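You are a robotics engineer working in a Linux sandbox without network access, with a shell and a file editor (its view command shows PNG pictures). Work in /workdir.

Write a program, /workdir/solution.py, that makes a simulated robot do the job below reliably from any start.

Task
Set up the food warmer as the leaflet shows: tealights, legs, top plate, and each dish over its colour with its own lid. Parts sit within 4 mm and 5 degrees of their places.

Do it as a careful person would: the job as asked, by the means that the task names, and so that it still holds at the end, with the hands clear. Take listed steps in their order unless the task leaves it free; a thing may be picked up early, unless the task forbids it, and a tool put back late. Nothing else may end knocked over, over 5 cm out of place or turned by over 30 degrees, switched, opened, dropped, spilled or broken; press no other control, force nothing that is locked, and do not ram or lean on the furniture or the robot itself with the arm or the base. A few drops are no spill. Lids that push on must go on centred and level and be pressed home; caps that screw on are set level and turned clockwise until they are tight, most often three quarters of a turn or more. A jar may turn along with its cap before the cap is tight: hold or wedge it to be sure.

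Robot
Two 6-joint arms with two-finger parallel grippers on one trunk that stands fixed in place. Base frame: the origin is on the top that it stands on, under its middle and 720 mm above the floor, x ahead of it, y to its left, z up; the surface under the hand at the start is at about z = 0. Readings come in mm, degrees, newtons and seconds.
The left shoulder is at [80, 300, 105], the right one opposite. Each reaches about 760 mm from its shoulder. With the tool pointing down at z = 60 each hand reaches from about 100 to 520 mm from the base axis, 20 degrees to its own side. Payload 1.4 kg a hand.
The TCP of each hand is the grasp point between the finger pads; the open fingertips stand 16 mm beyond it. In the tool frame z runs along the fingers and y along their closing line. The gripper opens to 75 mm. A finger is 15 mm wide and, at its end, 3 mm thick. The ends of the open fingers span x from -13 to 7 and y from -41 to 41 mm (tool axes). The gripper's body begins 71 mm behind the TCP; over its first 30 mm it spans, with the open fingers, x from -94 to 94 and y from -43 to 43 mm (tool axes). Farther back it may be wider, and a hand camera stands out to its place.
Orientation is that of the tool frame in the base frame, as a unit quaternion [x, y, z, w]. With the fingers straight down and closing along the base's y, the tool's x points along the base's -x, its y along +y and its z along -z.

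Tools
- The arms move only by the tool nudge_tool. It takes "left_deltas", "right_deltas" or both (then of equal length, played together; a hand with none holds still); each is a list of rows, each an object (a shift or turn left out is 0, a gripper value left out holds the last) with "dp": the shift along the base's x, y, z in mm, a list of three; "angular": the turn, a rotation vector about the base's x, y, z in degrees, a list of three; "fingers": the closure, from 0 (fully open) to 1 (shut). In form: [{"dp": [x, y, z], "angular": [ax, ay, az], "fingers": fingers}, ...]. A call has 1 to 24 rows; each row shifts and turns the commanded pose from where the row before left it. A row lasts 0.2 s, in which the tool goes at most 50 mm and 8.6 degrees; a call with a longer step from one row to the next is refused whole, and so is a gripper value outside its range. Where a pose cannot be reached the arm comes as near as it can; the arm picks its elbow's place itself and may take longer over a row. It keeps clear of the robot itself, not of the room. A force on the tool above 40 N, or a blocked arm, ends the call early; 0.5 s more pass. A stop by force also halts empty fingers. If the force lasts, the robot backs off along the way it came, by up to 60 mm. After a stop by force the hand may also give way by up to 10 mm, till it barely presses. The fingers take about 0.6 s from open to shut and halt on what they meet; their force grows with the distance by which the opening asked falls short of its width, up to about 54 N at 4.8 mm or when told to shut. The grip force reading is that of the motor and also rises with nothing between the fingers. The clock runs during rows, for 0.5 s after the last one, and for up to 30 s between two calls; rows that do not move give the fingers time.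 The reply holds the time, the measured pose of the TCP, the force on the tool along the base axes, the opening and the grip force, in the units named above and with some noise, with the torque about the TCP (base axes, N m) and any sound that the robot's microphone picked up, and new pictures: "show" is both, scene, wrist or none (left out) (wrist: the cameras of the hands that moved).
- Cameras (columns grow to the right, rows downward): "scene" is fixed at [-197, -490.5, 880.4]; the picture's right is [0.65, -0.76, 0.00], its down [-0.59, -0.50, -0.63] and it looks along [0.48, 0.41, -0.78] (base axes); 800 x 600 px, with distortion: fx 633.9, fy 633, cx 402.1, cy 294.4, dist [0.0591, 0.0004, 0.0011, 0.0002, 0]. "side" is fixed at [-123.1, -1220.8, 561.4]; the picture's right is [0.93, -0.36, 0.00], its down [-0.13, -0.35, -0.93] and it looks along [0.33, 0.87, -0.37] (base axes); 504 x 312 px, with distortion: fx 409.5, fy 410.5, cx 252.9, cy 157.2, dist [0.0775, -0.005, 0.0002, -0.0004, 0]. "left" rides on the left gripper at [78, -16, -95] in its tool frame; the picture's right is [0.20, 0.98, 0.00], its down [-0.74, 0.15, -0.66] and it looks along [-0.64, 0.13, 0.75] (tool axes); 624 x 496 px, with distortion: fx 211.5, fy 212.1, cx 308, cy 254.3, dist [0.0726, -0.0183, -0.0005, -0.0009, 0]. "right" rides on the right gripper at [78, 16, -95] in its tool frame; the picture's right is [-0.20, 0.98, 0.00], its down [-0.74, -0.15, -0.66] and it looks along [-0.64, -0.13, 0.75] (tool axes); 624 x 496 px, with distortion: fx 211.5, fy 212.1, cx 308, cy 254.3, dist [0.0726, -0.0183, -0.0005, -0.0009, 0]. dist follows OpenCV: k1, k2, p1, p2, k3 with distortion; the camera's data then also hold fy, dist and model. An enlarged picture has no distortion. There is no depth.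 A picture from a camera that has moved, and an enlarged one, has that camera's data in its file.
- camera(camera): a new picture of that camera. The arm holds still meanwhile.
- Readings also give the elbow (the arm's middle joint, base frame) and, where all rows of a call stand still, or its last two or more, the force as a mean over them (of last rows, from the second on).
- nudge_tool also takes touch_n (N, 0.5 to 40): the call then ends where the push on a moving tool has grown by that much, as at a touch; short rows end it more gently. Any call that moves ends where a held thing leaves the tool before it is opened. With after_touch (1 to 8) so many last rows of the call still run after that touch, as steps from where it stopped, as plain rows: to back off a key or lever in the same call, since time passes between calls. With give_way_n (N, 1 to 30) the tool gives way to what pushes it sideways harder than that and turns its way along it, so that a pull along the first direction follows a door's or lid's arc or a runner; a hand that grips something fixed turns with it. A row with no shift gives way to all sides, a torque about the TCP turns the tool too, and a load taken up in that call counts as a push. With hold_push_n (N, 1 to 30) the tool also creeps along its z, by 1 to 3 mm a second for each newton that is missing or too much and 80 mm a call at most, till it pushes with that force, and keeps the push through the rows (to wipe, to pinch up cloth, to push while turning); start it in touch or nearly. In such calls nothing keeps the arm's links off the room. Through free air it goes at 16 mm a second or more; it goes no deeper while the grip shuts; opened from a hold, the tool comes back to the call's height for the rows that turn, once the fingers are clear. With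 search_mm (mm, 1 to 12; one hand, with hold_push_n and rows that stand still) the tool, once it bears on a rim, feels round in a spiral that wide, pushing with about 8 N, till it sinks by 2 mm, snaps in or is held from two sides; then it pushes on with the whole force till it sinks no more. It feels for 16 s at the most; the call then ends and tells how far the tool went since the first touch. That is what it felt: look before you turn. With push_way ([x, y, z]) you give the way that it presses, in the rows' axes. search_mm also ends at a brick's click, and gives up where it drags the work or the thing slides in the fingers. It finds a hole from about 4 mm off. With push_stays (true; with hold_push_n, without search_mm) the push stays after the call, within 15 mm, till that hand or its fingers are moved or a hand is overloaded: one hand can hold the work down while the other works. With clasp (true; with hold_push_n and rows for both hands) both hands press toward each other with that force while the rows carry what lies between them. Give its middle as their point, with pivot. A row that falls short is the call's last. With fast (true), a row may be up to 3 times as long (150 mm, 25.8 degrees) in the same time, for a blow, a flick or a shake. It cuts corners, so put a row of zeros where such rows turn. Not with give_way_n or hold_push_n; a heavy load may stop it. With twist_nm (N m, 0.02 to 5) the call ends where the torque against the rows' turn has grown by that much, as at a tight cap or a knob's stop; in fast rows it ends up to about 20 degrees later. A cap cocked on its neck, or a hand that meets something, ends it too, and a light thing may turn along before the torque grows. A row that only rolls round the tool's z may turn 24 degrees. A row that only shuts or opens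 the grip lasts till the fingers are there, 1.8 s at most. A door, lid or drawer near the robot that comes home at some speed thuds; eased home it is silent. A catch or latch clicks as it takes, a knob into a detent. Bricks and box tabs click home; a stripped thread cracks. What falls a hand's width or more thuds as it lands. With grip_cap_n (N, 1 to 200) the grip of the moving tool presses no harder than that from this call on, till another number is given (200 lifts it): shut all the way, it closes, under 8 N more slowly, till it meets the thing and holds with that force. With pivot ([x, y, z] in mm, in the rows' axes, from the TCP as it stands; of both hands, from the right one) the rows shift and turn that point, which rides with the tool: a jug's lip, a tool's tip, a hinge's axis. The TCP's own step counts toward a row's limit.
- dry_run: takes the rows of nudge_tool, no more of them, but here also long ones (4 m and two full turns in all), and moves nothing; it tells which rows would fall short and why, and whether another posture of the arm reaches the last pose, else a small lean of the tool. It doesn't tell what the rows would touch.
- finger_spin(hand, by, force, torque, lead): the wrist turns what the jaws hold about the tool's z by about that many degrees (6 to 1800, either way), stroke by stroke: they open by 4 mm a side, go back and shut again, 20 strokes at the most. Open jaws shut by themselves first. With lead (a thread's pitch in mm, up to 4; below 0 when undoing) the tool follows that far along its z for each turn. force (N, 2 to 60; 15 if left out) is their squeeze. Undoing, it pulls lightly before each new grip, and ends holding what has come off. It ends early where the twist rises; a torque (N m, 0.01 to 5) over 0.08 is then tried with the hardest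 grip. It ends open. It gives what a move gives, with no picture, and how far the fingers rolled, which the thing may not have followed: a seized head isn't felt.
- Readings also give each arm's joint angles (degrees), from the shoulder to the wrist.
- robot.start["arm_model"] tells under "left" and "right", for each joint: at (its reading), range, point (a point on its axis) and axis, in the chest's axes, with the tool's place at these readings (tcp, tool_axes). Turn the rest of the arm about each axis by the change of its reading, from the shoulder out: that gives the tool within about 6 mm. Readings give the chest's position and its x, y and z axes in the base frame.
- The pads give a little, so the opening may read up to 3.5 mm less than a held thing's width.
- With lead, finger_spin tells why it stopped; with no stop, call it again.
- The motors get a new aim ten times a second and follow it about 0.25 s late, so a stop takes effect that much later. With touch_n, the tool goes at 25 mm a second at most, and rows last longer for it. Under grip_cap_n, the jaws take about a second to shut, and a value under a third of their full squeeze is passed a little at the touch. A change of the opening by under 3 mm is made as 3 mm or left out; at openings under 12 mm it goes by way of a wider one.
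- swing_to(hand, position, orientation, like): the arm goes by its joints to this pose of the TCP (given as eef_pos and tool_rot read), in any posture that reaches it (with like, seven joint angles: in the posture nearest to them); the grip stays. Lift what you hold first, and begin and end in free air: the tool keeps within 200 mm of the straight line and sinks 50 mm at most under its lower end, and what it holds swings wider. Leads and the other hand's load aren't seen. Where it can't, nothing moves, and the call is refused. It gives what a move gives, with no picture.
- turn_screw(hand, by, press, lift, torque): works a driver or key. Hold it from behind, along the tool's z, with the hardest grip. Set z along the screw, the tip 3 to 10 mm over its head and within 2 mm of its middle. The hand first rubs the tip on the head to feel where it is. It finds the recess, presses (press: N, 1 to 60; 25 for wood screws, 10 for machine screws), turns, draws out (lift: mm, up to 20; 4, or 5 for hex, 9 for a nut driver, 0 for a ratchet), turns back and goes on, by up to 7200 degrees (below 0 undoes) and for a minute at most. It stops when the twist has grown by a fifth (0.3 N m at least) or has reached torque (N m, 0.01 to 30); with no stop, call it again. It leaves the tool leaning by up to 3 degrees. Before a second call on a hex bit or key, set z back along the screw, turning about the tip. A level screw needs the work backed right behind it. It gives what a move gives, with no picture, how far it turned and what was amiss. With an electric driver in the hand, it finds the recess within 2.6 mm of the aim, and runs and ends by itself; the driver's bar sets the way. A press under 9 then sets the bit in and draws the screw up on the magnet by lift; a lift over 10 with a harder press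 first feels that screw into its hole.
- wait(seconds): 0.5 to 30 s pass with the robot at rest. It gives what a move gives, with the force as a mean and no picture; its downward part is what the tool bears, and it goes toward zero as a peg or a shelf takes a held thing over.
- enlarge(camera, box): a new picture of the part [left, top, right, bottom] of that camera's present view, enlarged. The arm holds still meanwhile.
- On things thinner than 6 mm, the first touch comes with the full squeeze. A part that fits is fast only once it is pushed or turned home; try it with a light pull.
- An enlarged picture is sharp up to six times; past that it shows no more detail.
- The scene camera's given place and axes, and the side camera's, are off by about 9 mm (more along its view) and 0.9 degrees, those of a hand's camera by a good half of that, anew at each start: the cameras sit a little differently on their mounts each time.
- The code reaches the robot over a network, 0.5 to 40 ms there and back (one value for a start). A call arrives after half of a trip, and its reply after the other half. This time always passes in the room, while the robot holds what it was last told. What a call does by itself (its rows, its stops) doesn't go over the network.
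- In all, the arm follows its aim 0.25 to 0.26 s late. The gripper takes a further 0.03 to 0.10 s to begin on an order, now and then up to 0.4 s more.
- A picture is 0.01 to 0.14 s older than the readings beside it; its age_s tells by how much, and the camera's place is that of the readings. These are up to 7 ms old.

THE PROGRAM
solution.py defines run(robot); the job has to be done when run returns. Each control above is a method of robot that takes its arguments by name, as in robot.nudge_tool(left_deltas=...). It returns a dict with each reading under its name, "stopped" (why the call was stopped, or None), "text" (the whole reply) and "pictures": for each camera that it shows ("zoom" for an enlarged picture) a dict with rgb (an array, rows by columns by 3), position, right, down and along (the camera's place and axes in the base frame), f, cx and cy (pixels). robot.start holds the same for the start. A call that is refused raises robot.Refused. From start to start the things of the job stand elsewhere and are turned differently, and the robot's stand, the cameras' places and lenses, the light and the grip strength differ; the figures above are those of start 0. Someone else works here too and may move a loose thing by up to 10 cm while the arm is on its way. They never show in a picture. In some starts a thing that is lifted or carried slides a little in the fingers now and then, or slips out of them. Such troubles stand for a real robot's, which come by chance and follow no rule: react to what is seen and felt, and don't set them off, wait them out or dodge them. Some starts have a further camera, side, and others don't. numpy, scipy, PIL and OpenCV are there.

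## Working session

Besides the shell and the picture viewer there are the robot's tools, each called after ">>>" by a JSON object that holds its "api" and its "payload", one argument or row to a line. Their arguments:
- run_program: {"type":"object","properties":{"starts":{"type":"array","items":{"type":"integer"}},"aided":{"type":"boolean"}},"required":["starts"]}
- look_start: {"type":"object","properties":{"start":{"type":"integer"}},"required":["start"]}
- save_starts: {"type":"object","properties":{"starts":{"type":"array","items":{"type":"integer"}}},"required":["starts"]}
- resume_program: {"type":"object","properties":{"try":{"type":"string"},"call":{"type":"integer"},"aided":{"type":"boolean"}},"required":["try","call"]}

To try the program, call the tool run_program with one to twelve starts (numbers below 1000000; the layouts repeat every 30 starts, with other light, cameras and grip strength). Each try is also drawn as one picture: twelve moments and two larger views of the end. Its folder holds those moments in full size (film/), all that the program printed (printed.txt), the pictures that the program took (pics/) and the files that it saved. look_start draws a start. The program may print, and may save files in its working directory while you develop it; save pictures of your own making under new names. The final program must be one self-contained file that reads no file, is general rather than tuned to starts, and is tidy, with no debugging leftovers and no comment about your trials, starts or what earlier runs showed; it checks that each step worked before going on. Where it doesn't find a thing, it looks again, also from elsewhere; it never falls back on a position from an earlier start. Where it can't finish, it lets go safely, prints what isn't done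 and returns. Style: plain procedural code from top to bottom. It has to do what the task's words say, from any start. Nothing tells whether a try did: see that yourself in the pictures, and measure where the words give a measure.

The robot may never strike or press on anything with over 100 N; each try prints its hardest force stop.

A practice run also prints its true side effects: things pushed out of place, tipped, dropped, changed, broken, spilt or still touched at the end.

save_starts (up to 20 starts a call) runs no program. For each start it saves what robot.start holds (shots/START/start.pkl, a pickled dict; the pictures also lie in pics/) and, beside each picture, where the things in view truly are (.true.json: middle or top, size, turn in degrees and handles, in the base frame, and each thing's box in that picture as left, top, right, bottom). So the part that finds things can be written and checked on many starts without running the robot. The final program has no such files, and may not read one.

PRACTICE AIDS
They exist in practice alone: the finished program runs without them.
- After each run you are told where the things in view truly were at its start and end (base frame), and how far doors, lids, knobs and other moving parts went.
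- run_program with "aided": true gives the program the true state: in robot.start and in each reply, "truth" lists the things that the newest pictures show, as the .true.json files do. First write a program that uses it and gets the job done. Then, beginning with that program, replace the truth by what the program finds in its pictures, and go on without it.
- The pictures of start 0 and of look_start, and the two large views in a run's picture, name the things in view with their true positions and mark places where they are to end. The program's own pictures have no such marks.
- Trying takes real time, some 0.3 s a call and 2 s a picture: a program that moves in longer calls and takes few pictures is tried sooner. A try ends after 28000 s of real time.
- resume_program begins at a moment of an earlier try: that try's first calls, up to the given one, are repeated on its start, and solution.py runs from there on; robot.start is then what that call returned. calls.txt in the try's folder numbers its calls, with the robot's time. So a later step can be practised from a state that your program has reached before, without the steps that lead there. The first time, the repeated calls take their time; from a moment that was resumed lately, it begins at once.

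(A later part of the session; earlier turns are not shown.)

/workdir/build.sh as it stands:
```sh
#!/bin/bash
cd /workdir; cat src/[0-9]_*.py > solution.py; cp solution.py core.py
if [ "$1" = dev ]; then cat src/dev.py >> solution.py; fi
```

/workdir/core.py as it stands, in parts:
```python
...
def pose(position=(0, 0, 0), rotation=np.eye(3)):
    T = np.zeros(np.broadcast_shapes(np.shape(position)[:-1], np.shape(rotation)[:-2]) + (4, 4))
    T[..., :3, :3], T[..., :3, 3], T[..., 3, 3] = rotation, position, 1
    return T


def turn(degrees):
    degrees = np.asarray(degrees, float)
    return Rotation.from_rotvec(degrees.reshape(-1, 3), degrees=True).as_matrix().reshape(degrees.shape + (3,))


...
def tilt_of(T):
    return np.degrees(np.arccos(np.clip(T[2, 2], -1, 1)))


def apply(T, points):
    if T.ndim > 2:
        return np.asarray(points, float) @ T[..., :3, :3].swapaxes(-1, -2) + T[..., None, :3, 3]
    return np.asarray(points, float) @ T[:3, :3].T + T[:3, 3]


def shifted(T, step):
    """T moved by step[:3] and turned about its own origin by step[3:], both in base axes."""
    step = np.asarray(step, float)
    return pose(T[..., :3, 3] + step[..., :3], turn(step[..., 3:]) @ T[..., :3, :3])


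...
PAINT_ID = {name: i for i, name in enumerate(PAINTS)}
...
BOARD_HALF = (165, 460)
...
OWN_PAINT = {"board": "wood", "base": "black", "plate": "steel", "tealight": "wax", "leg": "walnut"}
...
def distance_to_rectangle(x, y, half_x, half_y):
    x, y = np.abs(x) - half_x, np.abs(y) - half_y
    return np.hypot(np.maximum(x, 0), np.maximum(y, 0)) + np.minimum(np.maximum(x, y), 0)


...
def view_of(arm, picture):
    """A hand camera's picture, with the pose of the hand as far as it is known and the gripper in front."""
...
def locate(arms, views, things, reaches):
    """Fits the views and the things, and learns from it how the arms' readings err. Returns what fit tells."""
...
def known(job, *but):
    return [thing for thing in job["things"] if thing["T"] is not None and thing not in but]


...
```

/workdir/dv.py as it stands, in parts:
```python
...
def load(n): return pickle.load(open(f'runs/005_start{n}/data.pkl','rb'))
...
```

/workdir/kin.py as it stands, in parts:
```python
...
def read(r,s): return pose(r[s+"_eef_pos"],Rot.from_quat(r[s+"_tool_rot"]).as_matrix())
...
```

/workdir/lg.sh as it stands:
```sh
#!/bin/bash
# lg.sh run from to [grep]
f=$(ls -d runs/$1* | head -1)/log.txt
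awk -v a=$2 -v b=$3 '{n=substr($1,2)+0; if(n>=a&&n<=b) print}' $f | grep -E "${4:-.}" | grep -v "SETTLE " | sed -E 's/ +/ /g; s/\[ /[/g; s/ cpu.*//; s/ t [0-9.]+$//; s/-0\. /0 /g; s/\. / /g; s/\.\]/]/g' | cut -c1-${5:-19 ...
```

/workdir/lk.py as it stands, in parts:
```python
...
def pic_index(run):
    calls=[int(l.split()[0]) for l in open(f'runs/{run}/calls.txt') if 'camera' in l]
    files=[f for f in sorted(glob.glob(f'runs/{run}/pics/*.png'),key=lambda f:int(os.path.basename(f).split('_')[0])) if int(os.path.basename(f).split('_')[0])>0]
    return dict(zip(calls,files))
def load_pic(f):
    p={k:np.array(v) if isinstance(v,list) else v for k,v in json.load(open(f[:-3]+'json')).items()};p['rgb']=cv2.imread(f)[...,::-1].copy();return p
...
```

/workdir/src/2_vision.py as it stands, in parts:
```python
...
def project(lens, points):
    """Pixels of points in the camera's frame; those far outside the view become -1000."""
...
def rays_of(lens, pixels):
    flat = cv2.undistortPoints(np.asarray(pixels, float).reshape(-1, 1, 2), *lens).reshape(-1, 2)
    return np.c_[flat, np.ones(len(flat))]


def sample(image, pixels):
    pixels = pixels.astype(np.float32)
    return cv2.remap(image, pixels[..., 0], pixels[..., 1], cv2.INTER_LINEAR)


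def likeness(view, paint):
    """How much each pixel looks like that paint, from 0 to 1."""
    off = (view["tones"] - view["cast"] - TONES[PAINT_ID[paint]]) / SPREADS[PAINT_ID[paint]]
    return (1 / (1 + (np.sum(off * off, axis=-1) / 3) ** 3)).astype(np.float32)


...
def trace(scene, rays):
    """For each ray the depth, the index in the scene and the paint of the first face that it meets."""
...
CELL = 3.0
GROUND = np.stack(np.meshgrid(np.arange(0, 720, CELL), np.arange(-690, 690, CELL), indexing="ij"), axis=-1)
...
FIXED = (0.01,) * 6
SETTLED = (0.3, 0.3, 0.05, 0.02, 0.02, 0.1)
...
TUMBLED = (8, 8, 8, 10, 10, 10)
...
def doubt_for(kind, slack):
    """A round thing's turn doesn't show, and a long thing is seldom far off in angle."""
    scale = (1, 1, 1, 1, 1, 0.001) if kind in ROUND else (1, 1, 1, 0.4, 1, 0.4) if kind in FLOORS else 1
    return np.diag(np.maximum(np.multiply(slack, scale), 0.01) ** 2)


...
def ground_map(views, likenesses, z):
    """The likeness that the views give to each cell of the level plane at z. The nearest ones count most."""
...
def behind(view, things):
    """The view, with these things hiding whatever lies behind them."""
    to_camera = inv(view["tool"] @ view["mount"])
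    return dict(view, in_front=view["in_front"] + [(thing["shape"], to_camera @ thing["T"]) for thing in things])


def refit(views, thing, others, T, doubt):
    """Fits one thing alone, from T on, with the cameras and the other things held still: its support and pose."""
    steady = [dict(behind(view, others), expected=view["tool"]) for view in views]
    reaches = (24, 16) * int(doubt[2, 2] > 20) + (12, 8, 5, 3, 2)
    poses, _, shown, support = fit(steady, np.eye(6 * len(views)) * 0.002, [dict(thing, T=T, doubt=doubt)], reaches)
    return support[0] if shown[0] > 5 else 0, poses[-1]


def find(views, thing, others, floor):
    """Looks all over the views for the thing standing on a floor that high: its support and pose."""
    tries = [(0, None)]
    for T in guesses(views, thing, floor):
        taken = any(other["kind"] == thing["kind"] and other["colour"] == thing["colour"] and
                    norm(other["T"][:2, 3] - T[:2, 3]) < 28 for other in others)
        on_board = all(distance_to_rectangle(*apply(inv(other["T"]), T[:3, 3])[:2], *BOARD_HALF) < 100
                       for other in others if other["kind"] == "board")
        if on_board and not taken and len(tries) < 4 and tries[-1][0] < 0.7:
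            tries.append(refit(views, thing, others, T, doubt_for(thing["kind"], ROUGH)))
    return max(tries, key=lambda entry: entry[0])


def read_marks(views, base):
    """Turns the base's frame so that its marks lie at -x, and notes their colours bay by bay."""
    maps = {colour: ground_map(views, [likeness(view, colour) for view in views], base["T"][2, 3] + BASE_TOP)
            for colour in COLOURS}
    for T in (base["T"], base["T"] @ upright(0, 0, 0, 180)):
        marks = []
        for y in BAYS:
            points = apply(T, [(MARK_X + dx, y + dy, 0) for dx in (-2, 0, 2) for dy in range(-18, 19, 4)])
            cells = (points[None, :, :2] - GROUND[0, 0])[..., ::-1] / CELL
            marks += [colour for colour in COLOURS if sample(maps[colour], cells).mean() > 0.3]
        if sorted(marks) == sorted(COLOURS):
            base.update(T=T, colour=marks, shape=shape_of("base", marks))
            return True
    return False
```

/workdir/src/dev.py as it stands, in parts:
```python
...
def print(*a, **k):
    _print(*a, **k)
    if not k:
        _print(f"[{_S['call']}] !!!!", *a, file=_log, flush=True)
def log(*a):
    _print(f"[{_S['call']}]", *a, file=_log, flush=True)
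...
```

```bash
cd /workdir && grep -l "plate slipped" runs/*/log.txt; grep -h "slipped" runs/*/log.txt runs/*/printed.txt | sort | uniq -c; ./lg.sh 017_start17 700 760 . 200 | head -90
```

```text
runs/014_start0/log.txt
runs/017_start17/log.txt
      1 Setback: the green dish slipped out of the right hand.
      1 Setback: the plate slipped out of the left hand.
      1 [341] !!!! plate: the plate slipped out
      1 [547] !!!! Setback: the green dish slipped out of the right hand.
      1 [569] !!!! green dish: the green dish slipped out
      1 [716] !!!! Setback: the plate slipped out of the left hand.
      1 green dish: the green dish slipped out
      1 plate: the plate slipped out
[700] .l n24 cmd [141 -169.7 -48.8 -7.9 -9 -4.5] got [138.6 -167.9 -49.2 -7.6 -8.6 -4.6] at [392.7 155.1 115.7] F [1.4 -0.1 0.6] op 35.5 g 0.1
[701] .l n15 cmd [12.2 -169.2 -19.8 -6.7 -2.9 -2.8] got [12.1 -169.2 -17.2 -6.9 -3.3 -2.9] at [404.8 -14.1 98.5] F [-1.8 1.3 -0.6] op 35.5 g 0.0
[702] .l n3 cmd [2.6 -1.8 -12.4 -0.3 0 0.4] got [3.5 -2.7 -13.3 -0.4 -0.3 0.5] at [408.3 -16.8 85.2] F [0.3 0 -1.4] op 35.5 g 0.0
[703] .r n23 cmd [203.1 63.9 -75.6 -1.6 -8.6 40.3] got [200.2 63.5 -73.8 -1.6 -8.6 39.9] at [403.1 -361.7 90.1] F [-1.8 0.1 -0.9] op 36.3 g 0.0
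[704] .r n2 cmd [3.1 0.4 -5.7 0 -0.3 0.3] got [4.2 0.2 -4.9 0 -0.6 0.2] at [407.3 -361.5 85.2] F [-1.9 0.3 0.3] op 36.3 g 0.1
[706] locate cam change [0.5 0.8 0.2 -0.1 -0.3 0.2] [-0.1 -0.7 1.2 0.1 -0.1 -0.2] board:138/0.56 plate:334/0.91 redlid:56/0.88 yellowlid:51/0.95
[706] look plate [419.8 -185.7 20 ] yaw 0.4 tilt 0.0 change [1.1 0.9 0 0 0 -0.2] TRUE [406.0, -190.0] foot 20.0 yaw -90.0 tilt 0
[707] .l n3 cmd [1.1 0.2 -6.2 0.1 0.3 -0.4] got [1.2 0.5 -4.6 0.2 0.4 -0.2] at [409.5 -16.3 80.5] F [0.6 -1.1 0.7] op 35.5 g 0.0
[707] .r n3 cmd [0.5 1.6 -7.1 -0.1 0.1 0 ] got [1.5 1.1 -7.4 0.1 -0.1 0.2] at [408.8 -360.4 77.8] F [-0.7 -0.1 0 ] op 36.3 g 0.0
[708] .l n2 cmd [-0.9 0.5 0 0 0 0 ] got [-1 0.1 -1.7 0.1 0.2 -0.1] at [408.5 -16.2 78.8] F [0.9 -0.4 -0.9] op 35.5 g 0.1
[708] .r n2 cmd [-2.1 0.7 0 0 0 0 ] got [-2.9 0.5 -2.8 0 0.7 -0.1] at [405.9 -359.9 75 ] F [0.6 -0.1 0.4] op 36.3 g 0.0
[708] settled [0.1 0.4 1.1 -0.1 -0.1 -0.2] [0.8 0.2 2.3 -0.2 -0.2 -0.1]
[709] .l n5 cmd [0.1 0.4 -22.9 -0.1 -0.1 -0.2] got [-0.6 0 -21.4 -0.2 -0.3 -0.2] at [407.9 -16.2 57.4] F [-0.4 -0.3 -0.3] op 35.5 g 0.1
[709] .r n5 cmd [0.9 0.2 -21.7 -0.2 -0.2 -0.1] got [1 0.6 -18.6 -0.1 -0.8 0.1] at [406.9 -359.3 56.4] F [-0.4 -0.2 -0.1] op 36.3 g 0.1
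[710] .l n2 cmd [0.7 0.4 -1.5 0 0 0 ] got [1.3 -0.1 -0.3 -0.1 -0.2 0 ] at [409.2 -16.3 57.1] F [-0.4 0 0.6] op 35.5 g 0.2
[710] .r n2 cmd [-0.2 -0.4 -3 0 0 0 ] got [0.3 0 -3.3 0 0 0 ] at [407.2 -359.3 53.1] F [1.1 0.4 0.9] op 36.3 g 0.1
[710] settled [-0.6 0.5 -1.3 0.2 0.4 0 ] [-0.5 -0.4 0 -0.1 0.6 -0.2]
[711] .l n3 cmd [0 0 0 0 0 0] got [-0.5 1.5 -1 0.2 0.3 0.2] at [408.7 -14.8 56.1] F [0.3 0.1 0.3] op 7.6 g 51.1
[711] .r n3 cmd [0 0 0 0 0 0] got [0.5 -0.9 -0.8 -0.2 -0.1 -0.2] at [407.7 -360.2 52.3] F [-0.4 -0.6 0.2] op 7.6 g 50.6
[712] .l n5 cmd [-0.5 1.5 19 0.2 0.3 0.2] got [-1.4 1.1 11.6 0.2 0.9 0 ] at [407.3 -13.7 67.7] F [-1.4 0.3 -0.9] op 7.6 g 51.0
[712] .r n5 cmd [0.4 -0.9 19.2 -0.2 -0.1 -0.2] got [-2.1 0.6 12.1 0.1 0.9 -0.1] at [405.6 -359.6 64.4] F [-0.3 1 -2.7] op 7.6 g 51.6
[714] locate cam change [0 0 -0.1 0 0 0 ] [0.2 0.2 -0.2 0 -0.1 0 ] board:62/0.76 redlid:53/0.81 yellowlid:56/0.84
[714] refit plate slack 0.7/1.0 support 0.70 change [0.7 -0.3 -0.4 0.1 -0.5 -0.2]
[714] refit plate slack 2.5/3.0 support 0.71 change [0.8 -0.2 -0.4 0.2 -0.9 -0.1]
[714] refit plate slack 8.0/8.0 support 0.72 change [0.9 -0.2 -0.4 0.3 -1.1 -0.1]
[714] look plate [418.3 -185.2 31 ] yaw 0.2 tilt 0.5 change [0.8 -0.3 -0.6 0.1 -0.5 -0.1] TRUE [404.0, -190.0] foot 30.0 yaw -90.0 tilt 1
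[714] PUT_DOWN plate seat [254.9 -187.3 96.9] yaw 0.4 tilt 0.0
[715] .l n13 cmd [-165.4 1.4 85.7 0.8 0.5 0.1] got [-24.1 1.3 58.9 0 0.4 -0.2] at [383.2 -12.4 126.6] F [0.3 0.1 0.5] op 0.0 g 39.3
[715] .r n13 cmd [-165.4 0.7 87.2 0.6 0.5 0.1] got [-21.3 0.6 57.6 -0.8 0 -0.5] at [384.3 -359 122 ] F [-0.4 0.1 -1.9] op 7.6 g 51.3
[715] STOP/TEXT stopped in row 4 (left hand): the held thing left the tool; the commanded pose is now the measured one ['stopped in row 4 (left hand): the held thing left the tool; the commanded pose 
[716] wait 0.0 7.6 []
[716] !!!! Setback: the plate slipped out of the left hand.
[717] .r n2 cmd [0 0.2 -4 0 0 0 ] got [-0.4 -0.2 -4 0.1 0 -0.1] at [383.9 -359.2 118 ] F [1.2 -0.5 -1.3] op 7.6 g 51.4
[718] .r n2 cmd [0.3 0.3 -4 0 0 0 ] got [-0.6 0.7 -4.2 0.1 0.1 0.1] at [383.3 -358.5 113.8] F [1.1 0.3 -1.2] op 7.6 g 50.7
[719] .r n2 cmd [0.7 -0.2 -4 0 0 0 ] got [0.2 -0.5 -3.2 0 0 0 ] at [383.5 -359 110.6] F [-0.3 0.7 -1.1] op 7.6 g 51.6
[720] .r n2 cmd [0.6 0.2 -4 0 0 0 ] got [0.1 0.1 -4.5 0 0.1 0 ] at [383.6 -358.9 106.1] F [-0.1 -0.2 0.6] op 7.6 g 51.6
[721] .r n2 cmd [0.5 0.1 -4 0 0 0 ] got [0.3 0.1 -3.7 0 0 0 ] at [383.9 -358.8 102.4] F [0.5 -0.1 -1.3] op 7.6 g 51.1
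[722] .r n2 cmd [0.3 0 -4 0 0 0 ] got [0.5 0.6 -4.1 0 0 0.1] at [384.4 -358.2 98.3] F [-4.7 -0.3 -3 ] op 7.6 g 50.5
[723] .r n2 cmd [0 -0.4 -4 0 0 0 ] got [-0.2 -0.7 -2.9 0 0 -0.1] at [384.2 -358.9 95.4] F [-0.7 -0.5 -0.5] op 7.6 g 51.1
[724] .r n2 cmd [0.1 0.1 -4 0 0 0 ] got [-0.1 0 -4.8 -0.1 0 0 ] at [384.1 -358.9 90.6] F [-0.4 -0.8 -1.2] op 7.6 g 51.0
[725] .r n2 cmd [0.2 0.1 -4 0 0 0 ] got [0.7 -0.9 -3.5 -0.1 -0.1 0.1] at [384.8 -359.8 87.1] F [4.5 -0.3 0 ] op 7.6 g 51.7
[726] .r n2 cmd [-0.3 0.7 -4 0 0 0 ] got [-0.5 0.9 -4.7 0 0.1 0 ] at [384.3 -358.9 82.4] F [-1 0.3 0.6] op 7.6 g 50.4
[727] .r n2 cmd [0.1 0.1 -4 0 0 0 ] got [0.3 0.1 -3.7 0 -0.1 0 ] at [384.6 -358.8 78.7] F [0 -1 -0.3] op 7.6 g 51.1
[728] .r n2 cmd [-0.1 0 -4 0 0 0 ] got [-0.8 0 -4.4 0 0 0 ] at [383.8 -358.8 74.3] F [-5.9 -0.9 -2.2] op 7.6 g 50.5
[729] .r n2 cmd [0.4 0 -4 0 0 0 ] got [0.6 -0.2 -3.7 0 0 0 ] at [384.4 -359 70.6] F [-4.2 0.6 -2.4] op 7.6 g 50.8
[730] .r n2 cmd [0 0.2 -4 0 0 0 ] got [0 0.1 -3.9 0 0.1 0 ] at [384.4 -358.9 66.7] F [-0.9 0 0.3] op 7.6 g 50.7
[731] .r n2 cmd [0 0.1 -4 0 0 0 ] got [0.1 0 -3.4 0 0 0 ] at [384.5 -358.9 63.3] F [0.4 -0.1 -0.7] op 7.6 g 50.8
[732] .r n2 cmd [0 0.1 -4 0 0 0 ] got [-0.1 0 -4 0 0 0 ] at [384.4 -358.9 59.3] F [0.3 0 -0.9] op 7.6 g 51.5
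[733] .r n2 cmd [0 0.1 -4 0 0 0 ] got [-0.2 0 -4.1 0 0 0 ] at [384.2 -358.9 55.2] F [-0.1 -1.2 0.1] op 7.6 g 51.6
[734] .r n2 cmd [0.2 0.1 -4 0 0 0 ] got [0.5 -0.1 -2 0 0 0 ] at [384.7 -359 53.2] F [0.5 -1.2 2.9] op 7.6 g 50.9
[735] .r n2 cmd [-0.2 0.1 -4 0 0 0 ] got [0 0 -0.1 0 0 0 ] at [384.7 -359 53.1] F [2 -0.1 4.5] op 7.6 g 51.1
[736] .r n2 cmd [-0.2 0.1 -4 0 0 0 ] got [0.1 0 -0.1 0 0 0 ] at [384.8 -359 53 ] F [1.5 -1.5 6.7] op 7.6 g 50.6
[737] .r n4 cmd [0.3 -0.3 8 0 0 0 ] got [-0.1 -0.1 0.2 0 -0.2 0 ] at [384.7 -359.1 53.2] F [-0.1 0.3 -0.1] op 7.6 g 50.7
[737] LET_GO plate [398.7 -185.2 17.5] yaw -0.3 tilt 0.8 right at [399.2 -356.9 56.2] lean 12 roll 10
[738] .r n3 cmd [0 0 0 0 0 0] got [0.1 0.9 -0.7 -0.1 0.1 0.2] at [384.8 -358.2 52.5] F [-1.4 -0.6 -0.6] op 35.7 g 0.1
[739] .r n7 cmd [-2.5 -1 32.5 -0.1 0.1 0.3] got [-1.6 0.3 28 0.1 0.3 -0.1] at [383.2 -357.9 80.5] F [-0.5 -0.2 -0.9] op 35.7 g 0.0
[739] MOVE_ON plate
[739] SEARCH ['plate']
[740] .r n22 cmd [-184.4 -64 77.1 2.2 8.9 -40 ] got [-182.4 -66 80.5 2.9 8.2 -39.8] at [200.8 -423.9 161 ] F [0.5 -0.1 1.1] op 35.7 g 0.1
[741] .l n24 cmd [-57.7 239.1 23.6 12 5.4 -1.6] got [-57.8 237.6 23.9 11.8 5.2 -1.6] at [325.2 225.1 150.4] F [3.7 -1 1.7] op 0.0 g 39.5
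[742] .l n12 cmd [-73.5 66.9 11 4.5 4.6 -0.8] got [-71.8 66.5 9.6 4.4 4.6 -0.9] at [253.4 291.6 160 ] F [0.9 -0.2 -0.1] op 0.0 g 39.0
[744] .l n11 cmd [-30 -93.7 0.8 0.4 -0.1 -30 ] got [-32.5 -91.1 1 0.7 0.1 -29.9] at [220.9 200.5 161 ] F [-1.1 0.5 -1.4] op 0.0 g 39.1
[746] .l n12 cmd [-70.3 -71.6 -0.2 -0.3 0 -30 ] got [-68.9 -70.8 1.3 -0.5 0 -29.9] at [152 129.7 162.3] F [0.2 1.4 -0.8] op 0.0 g 39.4
[748] .l n21 cmd [209.1 -49.1 -13.4 -10.8 -10.1 24.9] got [207 -50.3 -13.8 -10.7 -10.3 24.5] at [359 79.4 148.5] F [-2.1 1.2 -2.3] op 0.0 g 39.0
[750] .l n24 cmd [-93.6 237.9 11.3 3.1 13 41.6] got [-91.4 237 11.6 3.3 13 41.4] at [267.6 316.4 160.1] F [2.6 0.4 0.5] op 0.0 g 39.1
[751] .l n3 cmd [-15.6 10.6 1 -0.2 1.2 3.6] got [-16.1 9.7 0.9 -0.2 1.5 3.7] at [251.5 326.1 161 ] F [1.6 0.2 0.2] op 0.0 g 39.1
[752] .r n6 cmd [18.5 27.6 -1.3 0.1 0.1 9.9] got [17.4 27.8 -1.2 0.1 0 9.7] at [218 -395.8 159.5] F [1.1 -0.6 0.5] op 35.7 g 0.1
[754] .r n12 cmd [27.9 91.2 0.5 0.2 -0.4 30.2] got [28.6 91.7 0.5 -0.1 -0.3 30 ] at [246.6 -304.1 160 ] F [0.2 -0.3 -0.3] op 35.7 g 0.0
[756] .r n12 cmd [-23.5 92.1 0.1 0.5 0 30.2] got [-24.2 91.5 -0.6 -0.1 -0.3 30.4] at [222.4 -212.6 159.4] F [0.1 -0.3 0.2] op 35.7 g 0.2
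[758] .r n12 cmd [-65.2 69.4 0.7 0.4 0.5 29.8] got [-63.5 70 0.3 0 0.4 29.9] at [158.9 -142.6 159.7] F [0.7 -1 0.3] op 35.7 g 0.0
[760] .r n21 cmd [203 47.3 -13.3 9.2 -8.6 -25.1] got [200.4 46.6 -12.3 9 -8.8 -25.2] at [359.3 -96 147.4] F [-1.6 -0.1 0.4] op 35.7 g 0.1
```

```bash
cd /workdir && ls runs/014_start0 runs/014_start0/film; ./lg.sh 014_start0 336 352 . 220 | head -50; tail -5 runs/014_start0/printed.txt; ./lg.sh 017_start17 760 775 'FOUND|PICK|!!!!|look' 200
```

```text
runs/014_start0:
calls.txt
film
film.png
log.txt
ov
pics
printed.txt
raw.pkl
solution.py
states

runs/014_start0/film:
00_0s.png
01_29s.png
02_73s.png
03_90s.png
04_120s.png
05_155s.png
06_193s.png
07_239s.png
08_306s.png
09_365s.png
10_458s.png
11_549s.png
[336] .l n2 cmd [-1.1 0.6 0 0 0 0 ] got [-1.3 0.7 -1.3 0.2 0.2 0 ] at [407.8 -16.8 57 ] F [1 -1.3 0.1] op 35.4 g 0.0
[336] .r n2 cmd [0.2 0 1.1 0 0 0 ] got [-0.1 0.2 0.2 0.1 0 0 ] at [406.5 -360.3 53.7] F [-1.5 0.1 -0.6] op 35.4 g 0.0
[336] settled [0.2 -0.1 1.3 -0.3 0.2 -0.1] [0.3 -0.2 0.9 -0.1 -0.1 -0.1]
[337] .l n3 cmd [0 0 0 0 0 0] got [-0.1 -0.4 -0.5 -0.3 0.2 0.3] at [407.7 -17.2 56.5] F [0.7 -1.6 0 ] op 7.5 g 54.2
[337] .r n3 cmd [0 0 0 0 0 0] got [1.1 0.2 -0.2 0 -0.3 0.1] at [407.6 -360.1 53.5] F [0.7 -0.1 0.3] op 7.5 g 54.1
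[338] .l n5 cmd [-0.2 -0.4 19.5 -0.3 0.2 0.3] got [-1.8 0.5 14.7 0.4 0.8 0.1] at [405.9 -16.7 71.2] F [-0.5 0.5 -2 ] op 7.5 g 54.0
[338] .r n5 cmd [1.4 0.2 19.8 0 -0.3 0.1] got [-1.5 0.7 14.5 0.2 0.9 0 ] at [406.1 -359.4 68 ] F [0.2 0 -1.4] op 7.5 g 53.7
[340] locate cam change [0 0 0.1 0 0 0 ] [-0.4 0 -0.2 0 0 0 ] board:65/0.77 redlid:51/0.71 yellowlid:57/0.90
[340] refit plate slack 1 support 0.74 change [-0.8 0.1 0.5 0 0.4 0.4]
[340] refit plate slack 3 support 0.74 change [-0.8 0.1 0.6 0 0.4 0.4]
[340] refit plate slack 8 support 0.75 change [-0.8 0.1 0.6 0 0.4 0.4]
[340] look plate [406.2 -188.4 35.1] yaw 0.4 tilt 1.2 change [-0.9 0.1 0.4 0 0.4 0.3] TRUE [404.0, -188.0] foot 33.0 yaw -90.0 tilt 1
[340] PUT_DOWN plate seat [244.2 -189.1 96.9] yaw -0.1 tilt 0.0
[341] .l n13 cmd [-164 0 84.5 0.6 -0.1 -0.3] got [-86.7 -0.4 89.5 0 -0.2 -0.4] at [319.2 -17.1 160.7] F [0.7 0.2 -0.5] op 0.0 g 41.5
[341] .r n13 cmd [-164.6 0.7 85.2 0.3 -0.4 -0.4] got [-72.6 -2.5 88 -0.4 -3 -2.2] at [333.5 -361.9 156 ] F [0.3 -0.2 -0.6] op 7.5 g 54.4
[341] STOP/TEXT stopped in row 8 (left hand): the held thing left the tool; the commanded pose is now the measured one ['stopped in row 8 (left hand): the held thing left the tool; the commanded pose is now the measured 
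[341] !!!! plate: the plate slipped out
[341] PUT_DOWN plate seat [244.2 -189.1 96.9] yaw -0.1 tilt 0.0
[342] .r n10 cmd [-90.3 2.5 2.7 0.5 1.7 1.8] got [-65.9 -1.9 4.4 -0.2 -4.4 -5 ] at [267.6 -363.8 160.4] F [4.1 -0.8 -0.7] op 8.1 g 53.9
[343] .r n5 cmd [-24.5 4.4 -7.8 0.7 6 6.8] got [-14.7 -1 -7.6 -1.3 3.6 4.7] at [252.9 -364.8 152.8] F [5.1 -3.1 1.2] op 9.9 g 53.9
[344] locate cam change [2.3 -1 0.8 -0.4 -0.6 -0.6] board:75/0.68 base:29/0.73 redlid:30/0.94 yellowlid:7/1.00 greenlid:49/0.99 leg1:14/0.73 tealight2:5/1.00 tealight3:4/1.00
[344] refit leg 2 slack 8 support 0.00 change [0 0 0 0 0 0]
[344] refit leg 2 slack 8 support 0.07 change [-1.1 -0.8 0 0 0 -0.8]
[344] refit leg 2 slack 8 support 0.06 change [0 -2.9 0 0 0 -0.7]
[344] refit leg 2 slack 8 support 0.00 change [0 0 0 0 0 0]
[344] refit plate slack 1 support 0.10 change [1.5 -0.1 0.6 -0.3 -0.7 0.6]
[344] refit plate slack 3 support 0.09 change [2.7 -0.2 0.6 0.1 0.1 0.5]
[344] refit plate slack 8 support 0.78 change [37.5 -13.7 -28.6 -11.1 -12.2 -8.8]
[344] look leg 1 [244 -346.7 21.9] yaw -180.0 tilt 0.0 change [-0.1 0.8 0 0 0 -0.2] TRUE [240.0, -348.0] foot 22.0 yaw -90.0 tilt 0
[344] look leg 2 [244.4 -30.8 21.9] yaw 179.7 tilt 0.0 change [0 0 0 0 0 0] TRUE [240.0, -32.0] foot 22.0 yaw -90.0 tilt 0
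[344] look plate [303.2 -211.3 85.6] yaw -9.6 tilt 20.3 change [41.5 -15.3 -29.1 -11.5 -12.8 -9.2] TRUE [296.0, -207.0] foot 34.0 yaw -103.0 tilt 20
[344] !!!! plate: the leg 2 isn't where it was
[344] PUT_DOWN plate seat [244.2 -188.8 96.9] yaw -0.1 tilt 0.0
[344] !!!! plate: the plate can't be set down as it is held
[344] PUT_DOWN plate seat [244.2 -188.8 96.9] yaw -0.1 tilt 0.0
[344] !!!! plate: the plate can't be set down as it is held
[344] PUT_DOWN plate seat [244.2 -188.8 96.9] yaw -0.1 tilt 0.0
[344] !!!! plate: the plate can't be set down as it is held
[344] PUT_DOWN plate seat [244.2 -188.8 96.9] yaw -0.1 tilt 0.0
[344] !!!! plate: the plate can't be set down as it is held
[344] PUT_DOWN plate seat [244.2 -188.8 96.9] yaw -0.1 tilt 0.0
[344] !!!! plate: the plate can't be set down as it is held
[344] PUT_DOWN plate seat [244.2 -188.8 96.9] yaw -0.1 tilt 0.0
[344] !!!! plate: the plate can't be set down as it is held
[344] INSTALLED plate False
[345] .l n24 cmd [17.8 238.6 0.3 10.9 4.8 4.9] got [19.5 237.1 0.4 10.9 4.8 4.8] at [338.7 220 161.1] F [1.7 -0.7 0.9] op 0.0 g 41.5
[346] .l n17 cmd [-80.5 111.1 -0.8 5.1 7.2 3.5] got [-80.8 111.9 -0.6 4.9 6.8 3.2] at [257.9 331.9 160.5] F [1.6 0.4 0.7] op 0.0 g 41.9
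[347] .r n13 cmd [-32.5 -64.8 35.8 3.4 -0.1 -39.6] got [-52.2 -24.7 33.7 2.3 6.8 -11.4] at [200.5 -388.9 186.2] F [-0.5 1.2 -1.9] op 7.5 g 53.9
[347] STOP/TEXT None ['right hand out of reach, approached as far as the arm can: row 8 (row 8: joint 4 at its end (1 is at the shoulder); short by 5.0 mm and 3.0 degrees)']
[347] Traceback (most recent call last):
    ~~~~~^^^^^^^^^^^^^^^^^^^^^^^^^^^^^^^^^^^^^^^^^^^^^^^^^^^^^^^^^^^^^^^^^^^^
  File "solution.py", line 844, in nudge
    raise RuntimeError(f"the arm stopped: {reply['stopped'] or 'out of reach'}")
RuntimeError: the arm stopped: out of reach

[761] FOUND? plate True [396.5 -185.6 19.8] yaw 0.0 tilt 0.3 TRUE [383.0, -190.0] foot 20.0 yaw -90.0 tilt 0
[761] PICK plate left at [396.4 -13.6 55.8] lean 22 roll 47; right at [396.5 -357.6 56.7] lean 12 roll 10
[771] look plate [397.1 -185.8 19.8] yaw 0.1 tilt 0.3 change [0.6 -0.2 0 0 0 0.1] TRUE [383.0, -190.0] foot 20.0 yaw -90.0 tilt 0
```

```bash
cd /workdir && cat > t16.py <<'E'
import re,glob,numpy as np
# true in-hand changes between consecutive looks while held: foot z minus read z, tilt
for d in sorted(glob.glob('runs/01[4-9]_*')+glob.glob('runs/02*_*')):
    last={};held=None;prev=None
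    for l in open(d+'/log.txt'):
        m=re.match(r'\[(\d+)\] +\.([lr]) .* at \[(.*?)\]',l)
        if m: last[m.group(2)]=[float(v) for v in m.group(3).split()]
        m=re.match(r'\[(\d+)\] PICK (.*?) (left|right) at',l)
        if m: held=m.group(2);side=m.group(3)[0];prev=None
        if 'LET_GO' in l: held=None
        m=re.match(r'\[(\d+)\] +look (.*?) \[.*change \[(.*?)\] TRUE \[(.*?), (.*?)\] foot (\S+) yaw (\S+) tilt (\d+)',l)
        if m and m.group(2)==held:
            ch=np.array([float(v) for v in m.group(3).split()])
            if np.linalg.norm(ch[3:])>3 or abs(ch[2])>4: print(d[5:],m.group(1),held,ch,'tilt',m.group(8))
E
python3 t16.py; ./lg.sh 017_start16 0 9999 'PICK leg|PUT_DOWN leg|look leg|!!!!' 170 | head -30
```

```text
014_start0 131 tealight 3 [ 0.2 -1.7 -2.5 -6.1  2.3  0. ] tilt 12
014_start0 220 tealight 1 [ 0.3  1.7 -4.9  0.3 -0.8 -0. ] tilt 10
014_start0 344 plate [ 41.5 -15.3 -29.1 -11.5 -12.8  -9.2] tilt 20
014_start2 422 yellow dish [ 2.3  3.2 -4.6  5.6  0.6 -0. ] tilt 6
014_start2 444 yellow dish [-2.6  4.1 -3.6  0.6  6.4  0.1] tilt 7
014_start2 583 yellow dish [-0.7 -2.5 -0.6 -3.2  1.5  0. ] tilt 5
015_start2 609 yellow lid [  0.4   1.  -11.5   1.7  -0.2  -0. ] tilt 0
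015_start3 132 tealight 2 [-1.6  1.4  3.3  0.8 -3.   0.1] tilt 12
015_start3 360 red dish [-1.6  1.4  5.   0.5 -0.   0.1] tilt 1
016_start1 39 tealight 2 [ -6.    8.6   6.3 -15.9  -9.4  -0.4] tilt 1
016_start1 45 tealight 2 [ 4.3 -8.2 -7.   9.8  3.9 -0. ] tilt 9
016_start1 205 tealight 1 [-0.7  1.5 -5.9  0.4 -0.4  0.1] tilt 10
016_start1 265 leg 2 [ 2.4  2.7 -0.  -0.1 -3.7 -0.2] tilt 3
016_start10 166 tealight 1 [ 0.2  1.  -6.5  0.1 -0.2 -0. ] tilt 10
016_start11 190 tealight 1 [-0.2  1.5 -5.1 -0.3 -0.1 -0.2] tilt 10
016_start4 192 tealight 1 [ 0.7  2.4 -5.2  0.1  0.1 -0.1] tilt 11
016_start5 178 tealight 1 [-0.   1.8 -5.   0.3 -0.4  0. ] tilt 11
016_start6 176 tealight 1 [ 0.7  2.3 -8.4  0.1 -0.1  0. ] tilt 10
016_start7 185 tealight 1 [ 0.3  0.4 -6.8  0.  -0.6 -0.2] tilt 10
016_start8 173 tealight 1 [ 0.5  0.6 -5.7  0.7 -0.6 -0. ] tilt 10
017_start14 198 tealight 1 [-0.4  1.8 -4.1 -0.2  0.  -0.2] tilt 10
017_start14 224 tealight 1 [-0.7  1.9 -1.5 12.9  5.9 -0. ] tilt 0
017_start14 418 red dish [-1.2  0.3  4.5  0.3  0.3 -0.4] tilt 0
017_start14 475 yellow dish [ 0.7  4.3  1.  -1.1 -0.4  3.5] tilt 2
017_start14 518 green dish [ 0.8  1.9 -0.9 -0.7  3.3  2.9] tilt 4
017_start14 579 green dish [ 3.1  3.1  0.4 -0.7  0.5 -3.6] tilt 1
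017_start15 419 yellow dish [ 1.6  4.6  0.9  0.  -1.   3.2] tilt 1
017_start16 182 tealight 1 [ 0.6  1.6 -4.7 -0.4 -0.1  0. ] tilt 11
017_start17 193 tealight 1 [-1.3  1.6 -4.9 -0.4 -0.2 -0.3] tilt 10
[200] PICK leg 1 left at [443.8 219 58 ] lean 0 roll -78
[205] look leg 1 [443.9 219.2 8 ] yaw -89.9 tilt 0.0 change [0.1 0.2 0 0 0 -0.2] TRUE [441.0, 215.0] foot 8.0 yaw 0.0 tilt 0
[212] look leg 1 [443.3 220.7 20.9] yaw -89.5 tilt 0.9 change [0.9 1.2 -0.2 0.7 -0.3 0.4] TRUE [440.0, 215.0] foot 21.0 yaw 0.0 tilt 1
[212] PUT_DOWN leg 1 spot [230 60 8] yaw 90.0 tilt 0.0
[216] look leg 1 [228.8 58.7 18.3] yaw -90.1 tilt 0.2 change [-0.8 0.3 -1.5 0.2 0.4 -0.1] TRUE [226.0, 55.0] foot 17.0 yaw 0.0 tilt 1
[227] look leg 1 [229.7 58.4 8.2] yaw -90.4 tilt 0.8 change [-0.3 -0.3 0.2 -0.3 -0.7 -0.3] TRUE [225.0, 56.0] foot 8.0 yaw -1.0 tilt 0
[227] PICK leg 1 right at [229.7 58.4 58 ] lean 0 roll 25
[234] look leg 1 [229 57.9 8 ] yaw -90.3 tilt 0.0 change [-0.7 -0.5 0 0 0 0.1] TRUE [225.0, 56.0] foot 8.0 yaw -1.0 tilt 0
[241] look leg 1 [229.4 58.3 24.8] yaw -90.7 tilt 0.6 change [0.4 0.5 0 0.6 -0.4 -0.4] TRUE [225.0, 56.0] foot 24.0 yaw -1.0 tilt 0
[241] PUT_DOWN leg 1 seat [245.9 -346.2 21.9] yaw 0.2 tilt 0.0
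[245] look leg 1 [243.4 -329.7 44.8] yaw 179.7 tilt 3.5 change [3.8 3 3 0.4 -1 0.1] TRUE [275.0, -331.0] foot 20.0 yaw -87.0 tilt 79
[249] !!!! Setback: something is in the hand's way.
[249] PUT_DOWN leg 1 spot [230 60 8] yaw 90.0 tilt 0.0
[253] look leg 1 [228.5 55.8 21.8] yaw -89.9 tilt 1.2 change [-2 -2.6 -2.2 -0.5 1.6 -0.1] TRUE [224.0, 95.0] foot 8.0 yaw 0.0 tilt 89
[256] !!!! Setback: something is in the hand's way.
[256] PUT_DOWN leg 1 spot [260 70 8] yaw 90.0 tilt 0.0
[259] look leg 1 [259.1 70.7 19.4] yaw -89.8 tilt 0.3 change [-0.9 -0.2 -0.9 -0.1 0.2 0.1] TRUE [254.0, 110.0] foot 8.0 yaw 0.0 tilt 91
[261] !!!! Setback: something is in the hand's way.
[261] PUT_DOWN leg 1 spot [300 80 8] yaw 90.0 tilt 0.0
[261] !!!! Setback: the leg 1 can't be set down as it is held.
[261] PUT_DOWN leg 1 spot [330 70 8] yaw 90.0 tilt 0.0
[261] !!!! Setback: the leg 1 can't be set down as it is held.
[312] !!!! Setback: the leg 1 is nowhere to be seen.
[354] !!!! Setback: the leg 1 is nowhere to be seen.
[396] !!!! Setback: the leg 1 is nowhere to be seen.
[438] !!!! Setback: the leg 1 is nowhere to be seen.
[480] !!!! Setback: the leg 1 is nowhere to be seen.
[522] !!!! Setback: the leg 1 is nowhere to be seen.
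[564] !!!! Setback: the leg 1 is nowhere to be seen.
[564] !!!! Setback: giving up on the leg 1.
```

```bash
cd /workdir && cp -r src src_v2 && python3 - <<'E'
import re
p='src/2_vision.py';s=open(p).read()
new='''def unexplained(view, paint, others):
    """For each pixel how much it speaks for or against a further thing of that paint, and the depth that it shows."""
    size = view["free"].shape[::-1]
    grid = np.dstack(np.meshgrid(*(np.arange(1.5, length, 4) for length in size)))
    depth, _, paints = trace(behind(view, others)["in_front"], rays_of(view["lens"], grid))
    depth, accounted = (cv2.resize(cv2.dilate(layer.reshape(grid.shape[:2]).astype(np.float32), np.ones((3, 3))), size)
                        for layer in (depth, paints == PAINT_ID[paint]))
    evidence = (2 * cv2.GaussianBlur(likeness(view, paint), (0, 0), 1.2) - 0.7) * view["free"] * (1 - accounted)
    return np.dstack([evidence, depth])


def coverage(views, evidence, skin, poses):
    """For each pose, how well the points of a part's skin that would show fall on pixels that speak for it."""
    total = 0
    for view, layers in zip(views, evidence):
        local = inv(view["tool"] @ view["mount"]) @ poses
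        points = apply(local, skin[0])
        facing = np.sum(points * (points - apply(local, skin[0] + skin[1])), axis=-1) / np.sum(points ** 2, axis=-1)
        speaks, depth = np.moveaxis(sample(layers, project(view["lens"], points)), -1, 0)
        total = total + np.sum(speaks * np.maximum(facing, 0) * (points[..., 2] < depth + 3), axis=1)
    return total


def wild_guesses(views, thing, others):
    """Poses at which the pictures' colours speak for such a thing lying in any way, found by hill climbing."""
    shape, paint = thing["shape"], OWN_PAINT.get(thing["kind"], thing["colour"])
    chance = np.random.default_rng(0)
    area = np.cumsum(norm(shape["normals"], axis=1) * (shape["paints"] == PAINT_ID[paint]))
    faces = np.searchsorted(area, (np.arange(80) + 0.5) / 80 * area[-1])
    points = np.einsum("nk,nkc->nc", chance.dirichlet((1, 1, 1), 80), shape["points"][shape["faces"][faces]])
    middle = points.mean(axis=0)
    skin = points - middle, shape["normals"][faces] / norm(shape["normals"][faces], axis=1, keepdims=True)
    evidence = [unexplained(view, paint, others) for view in views]
    heights = np.arange(15, 140, 15)
    maps = np.array([cv2.GaussianBlur(ground_map(views, [layers[..., 0].clip(0) for layers in evidence], z), (0, 0),
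                                      shape["radius"] / 3 / CELL) for z in heights])
    best = maps.max(axis=0) * near_board(others, GROUND)
    peaks = np.argwhere((best == cv2.dilate(best, np.ones((13, 13)))) & (best > 0))
    peaks = peaks[np.argsort(-best[tuple(peaks.T)])[:6]].repeat(80, axis=0)
    levels = heights[maps[:, peaks[:, 0], peaks[:, 1]].argmax(axis=0)]
    poses = pose(np.c_[GROUND[tuple(peaks.T)], levels], Rotation.random(len(peaks), chance).as_matrix())
    for count, stride in zip(np.geomspace(240, 12, 24).astype(int), np.geomspace(1, 0.07, 24)):
        steps = chance.normal(size=(480 // len(poses) + 2, len(poses), 6)) * stride * (12, 12, 12, 25, 25, 25)
        steps[0] = 0
        trials = shifted(poses, steps)
        scores = coverage(views, evidence, skin, trials.reshape(-1, 4, 4)).reshape(steps.shape[:2])
        kept = np.argsort(-scores.max(axis=0))[:count]
        poses = trials[scores.argmax(axis=0)[kept], kept]
    distinct = []
    for T in poses:
        if all(norm(T[:3, 3] - other[:3, 3]) > 15 or abs(T[:3, 2] @ other[:3, 2]) < 0.9 for other in distinct):
            distinct.append(T)
    return [T @ pose(rotation=turn((flip, 0, 0))) @ pose(-middle) for T in distinct[:3] for flip in (0, 180)]


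def read_marks('''
s=s.replace('def read_marks(',new)
s=s.replace('''        on_board = all(distance_to_rectangle(*apply(inv(other["T"]), T[:3, 3])[:2], *BOARD_HALF) < 100
                       for other in others if other["kind"] == "board")
        if on_board and not taken and''','''        if near_board(others, T[:2, 3]) and not taken and''')
s=s.replace('''def find(views''','''def near_board(things, places):
    """Which places lie on the board or on the table around it, short of the leaflet."""
    near = np.ones(np.shape(places)[:-1], bool)
    for T in [thing["T"] for thing in things if thing["kind"] == "board"]:
        u, v = np.moveaxis((places - T[:2, 3]) @ T[:2, :2], -1, 0)
        near &= (distance_to_rectangle(u, v, *BOARD_HALF) < 120) & (u < BOARD_HALF[0] + 25)
    return near


def find(views''')
open(p,'w').write(s)
E
./build.sh; cat > t17.py <<'E'
"""general search on a recorded tour"""
import sys,glob,pickle,time;from lk import *
def tour_views(run,f):
    call=int(os.path.basename(f)[:4]);job,names=pickle.load(open(f,'rb'));idx=pic_index(run)
    calls=[c for c in sorted(idx) if c>call][:9];views=[]
    for c in calls:
        side='left' if 'left' in idx[c] else 'right';views.append(view_of(job['arms'][side],load_pic(idx[c])))
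    lost=[t for t in job['things'] if t['name'] in names];others=known(job,*lost)
    for o in others: o['doubt']=doubt_for(o['kind'],FIXED if o is job['board'] else SETTLED)
    locate(job['arms'],views,others,(12,6,3,2));return job,lost,others,views
if __name__=='__main__':
  for run in sys.argv[1:]:
    for f in sorted(glob.glob(f'runs/{run}/states/*_search.pkl')):
        if not pickle.load(open(f,'rb'))[1]: continue
        job,lost,others,views=tour_views(run,f)
        for t in lost:
            t0=time.time();G=wild_guesses(views,t,others);t1=time.time()
            print(run,f[-15:],t['name'],f'{t1-t0:.1f}s')
            for T in G:
                s,R=refit(views,t,others,T,doubt_for(t['kind'],TUMBLED));print('   ',apply(T,t['shape']['middle']),f'tilt {tilt_of(T):.0f} -> {s:.2f}',apply(R,t['shape']['middle']),f'tilt {tilt_of(R):.0f} foot {apply(R,t["shape"]["points"])[:,2].min():.1f}')
            print(f'   {time.time()-t1:.1f}s')
        break
E
python3 t17.py 017_start16 017_start14 017_start17; grep FOUND runs/017_start1[46]/log.txt | head -4
```

```text
017_start16 0268_search.pkl red dish 2.0s
    [227.1 193.8  25.8] tilt 7 -> 0.92 [225.3 196.   27.1] tilt 0 foot 8.0
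    [223.4 194.9  59.8] tilt 173 -> 0.53 [227.5 194.2  61.1] tilt 172 foot 36.3
   0.4s
017_start16 0268_search.pkl leg 1 2.2s
    [260.6  97.3  52.6] tilt 47 -> 0.83 [257.7 112.9  53.5] tilt 90 foot 8.3
    [257.  111.4  39.4] tilt 133 -> 0.14 [251.2 127.9  40.8] tilt 119 foot -13.5
    [285.8 113.   45.4] tilt 82 -> 0.09 [288.7 110.9  43.7] tilt 81 foot 4.3
    [270.2 101.3  43. ] tilt 98 -> 0.13 [280.9  92.2  36.1] tilt 106 foot -8.3
    [258.6 103.6  46.3] tilt 76 -> 0.83 [257.7 113.   53.3] tilt 91 foot 7.9
    [256.6 122.6  41.7] tilt 104 -> 0.58 [257.5 127.4  53.5] tilt 89 foot 8.0
   1.0s
017_start14 0061_search.pkl tealight 3 2.1s
    [525.3  -8.2 108. ] tilt 69 -> 0.07 [526.1  -9.2 109. ] tilt 68 foot 88.2
    [509.8  -7.1 113.6] tilt 111 -> 0.00 [509.8  -7.1 113.6] tilt 111 foot 93.3
    [504.1  15.4 111.3] tilt 62 -> 0.20 [504.7  21.9 114. ] tilt 60 foot 93.4
    [489.7  16.  119.4] tilt 118 -> 0.00 [489.7  16.  119.4] tilt 118 foot 99.1
   0.3s
017_start17 0054_search.pkl tealight 3 2.0s
    [ 375.  -170.8  184.4] tilt 69 -> 0.17 [ 375.6 -168.7  187.2] tilt 68 foot 166.5
    [ 361.6 -162.9  189.9] tilt 111 -> 0.00 [ 361.6 -162.9  189.9] tilt 111 foot 169.8
    [ 125.2 -122.6  122.9] tilt 31 -> 0.23 [ 125.2 -121.   123.7] tilt 31 foot 106.9
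    [ 125.6 -131.   137.1] tilt 149 -> 0.00 [ 125.6 -131.   137.1] tilt 149 foot 120.5
   0.2s
runs/017_start14/log.txt:[83]    FOUND? tealight 3 True [246.3  52.5   8. ] yaw 0.0 tilt 0.0 TRUE [257.0, 53.0] foot 8.0 yaw -78.0 tilt 0
runs/017_start14/log.txt:[570]    FOUND? green dish True [177.8  86.2   8. ] yaw 0.0 tilt 0.0 TRUE [188.0, 86.0] foot 8.0 yaw -135.0 tilt 0
runs/017_start16/log.txt:[312]    FOUND? red dish True [225.3 195.9   8. ] yaw 0.0 tilt 0.1 TRUE [223.0, 193.0] foot 8.0 yaw -83.0 tilt 0
runs/017_start16/log.txt:[312]    FOUND? leg 1 False [259.4  71.7  20.2] yaw -89.8 tilt 1.1 TRUE [255.0, 111.0] foot 8.0 yaw 0.0 tilt 90
```

```bash
cd /workdir && cat > t18.py <<'E'
from t17 import *
run,k=sys.argv[1],int(sys.argv[2]);name=sys.argv[3]
f=[f for f in sorted(glob.glob(f'runs/{run}/states/*_search.pkl')) if pickle.load(open(f,'rb'))[1]][k]
job,lost,others,views=tour_views(run,f);t=next(x for x in lost if name in x['name'])
ims=[]
for v in views:
    e=unexplained(v,OWN_PAINT.get(t['kind'],t['colour']),others)[...,0]
    im=(255*(v['rgb']/255)**0.7).astype(np.uint8);a=e.clip(0,1)[...,None]
    ims.append((im*(1-a)+a*np.array([255,0,255])).astype(np.uint8)[:390])
im=np.vstack([np.hstack(ims[i:i+3]) for i in (0,3,6)])
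cv2.imwrite('tmp/c.png',cv2.resize(im,None,fx=.8,fy=.8,interpolation=cv2.INTER_AREA)[...,::-1])
E
python3 t18.py 017_start16 0 leg; cp tmp/c.png tmp/d.png; python3 t18.py 017_start14 0 tea
```

```text
(no output)
```

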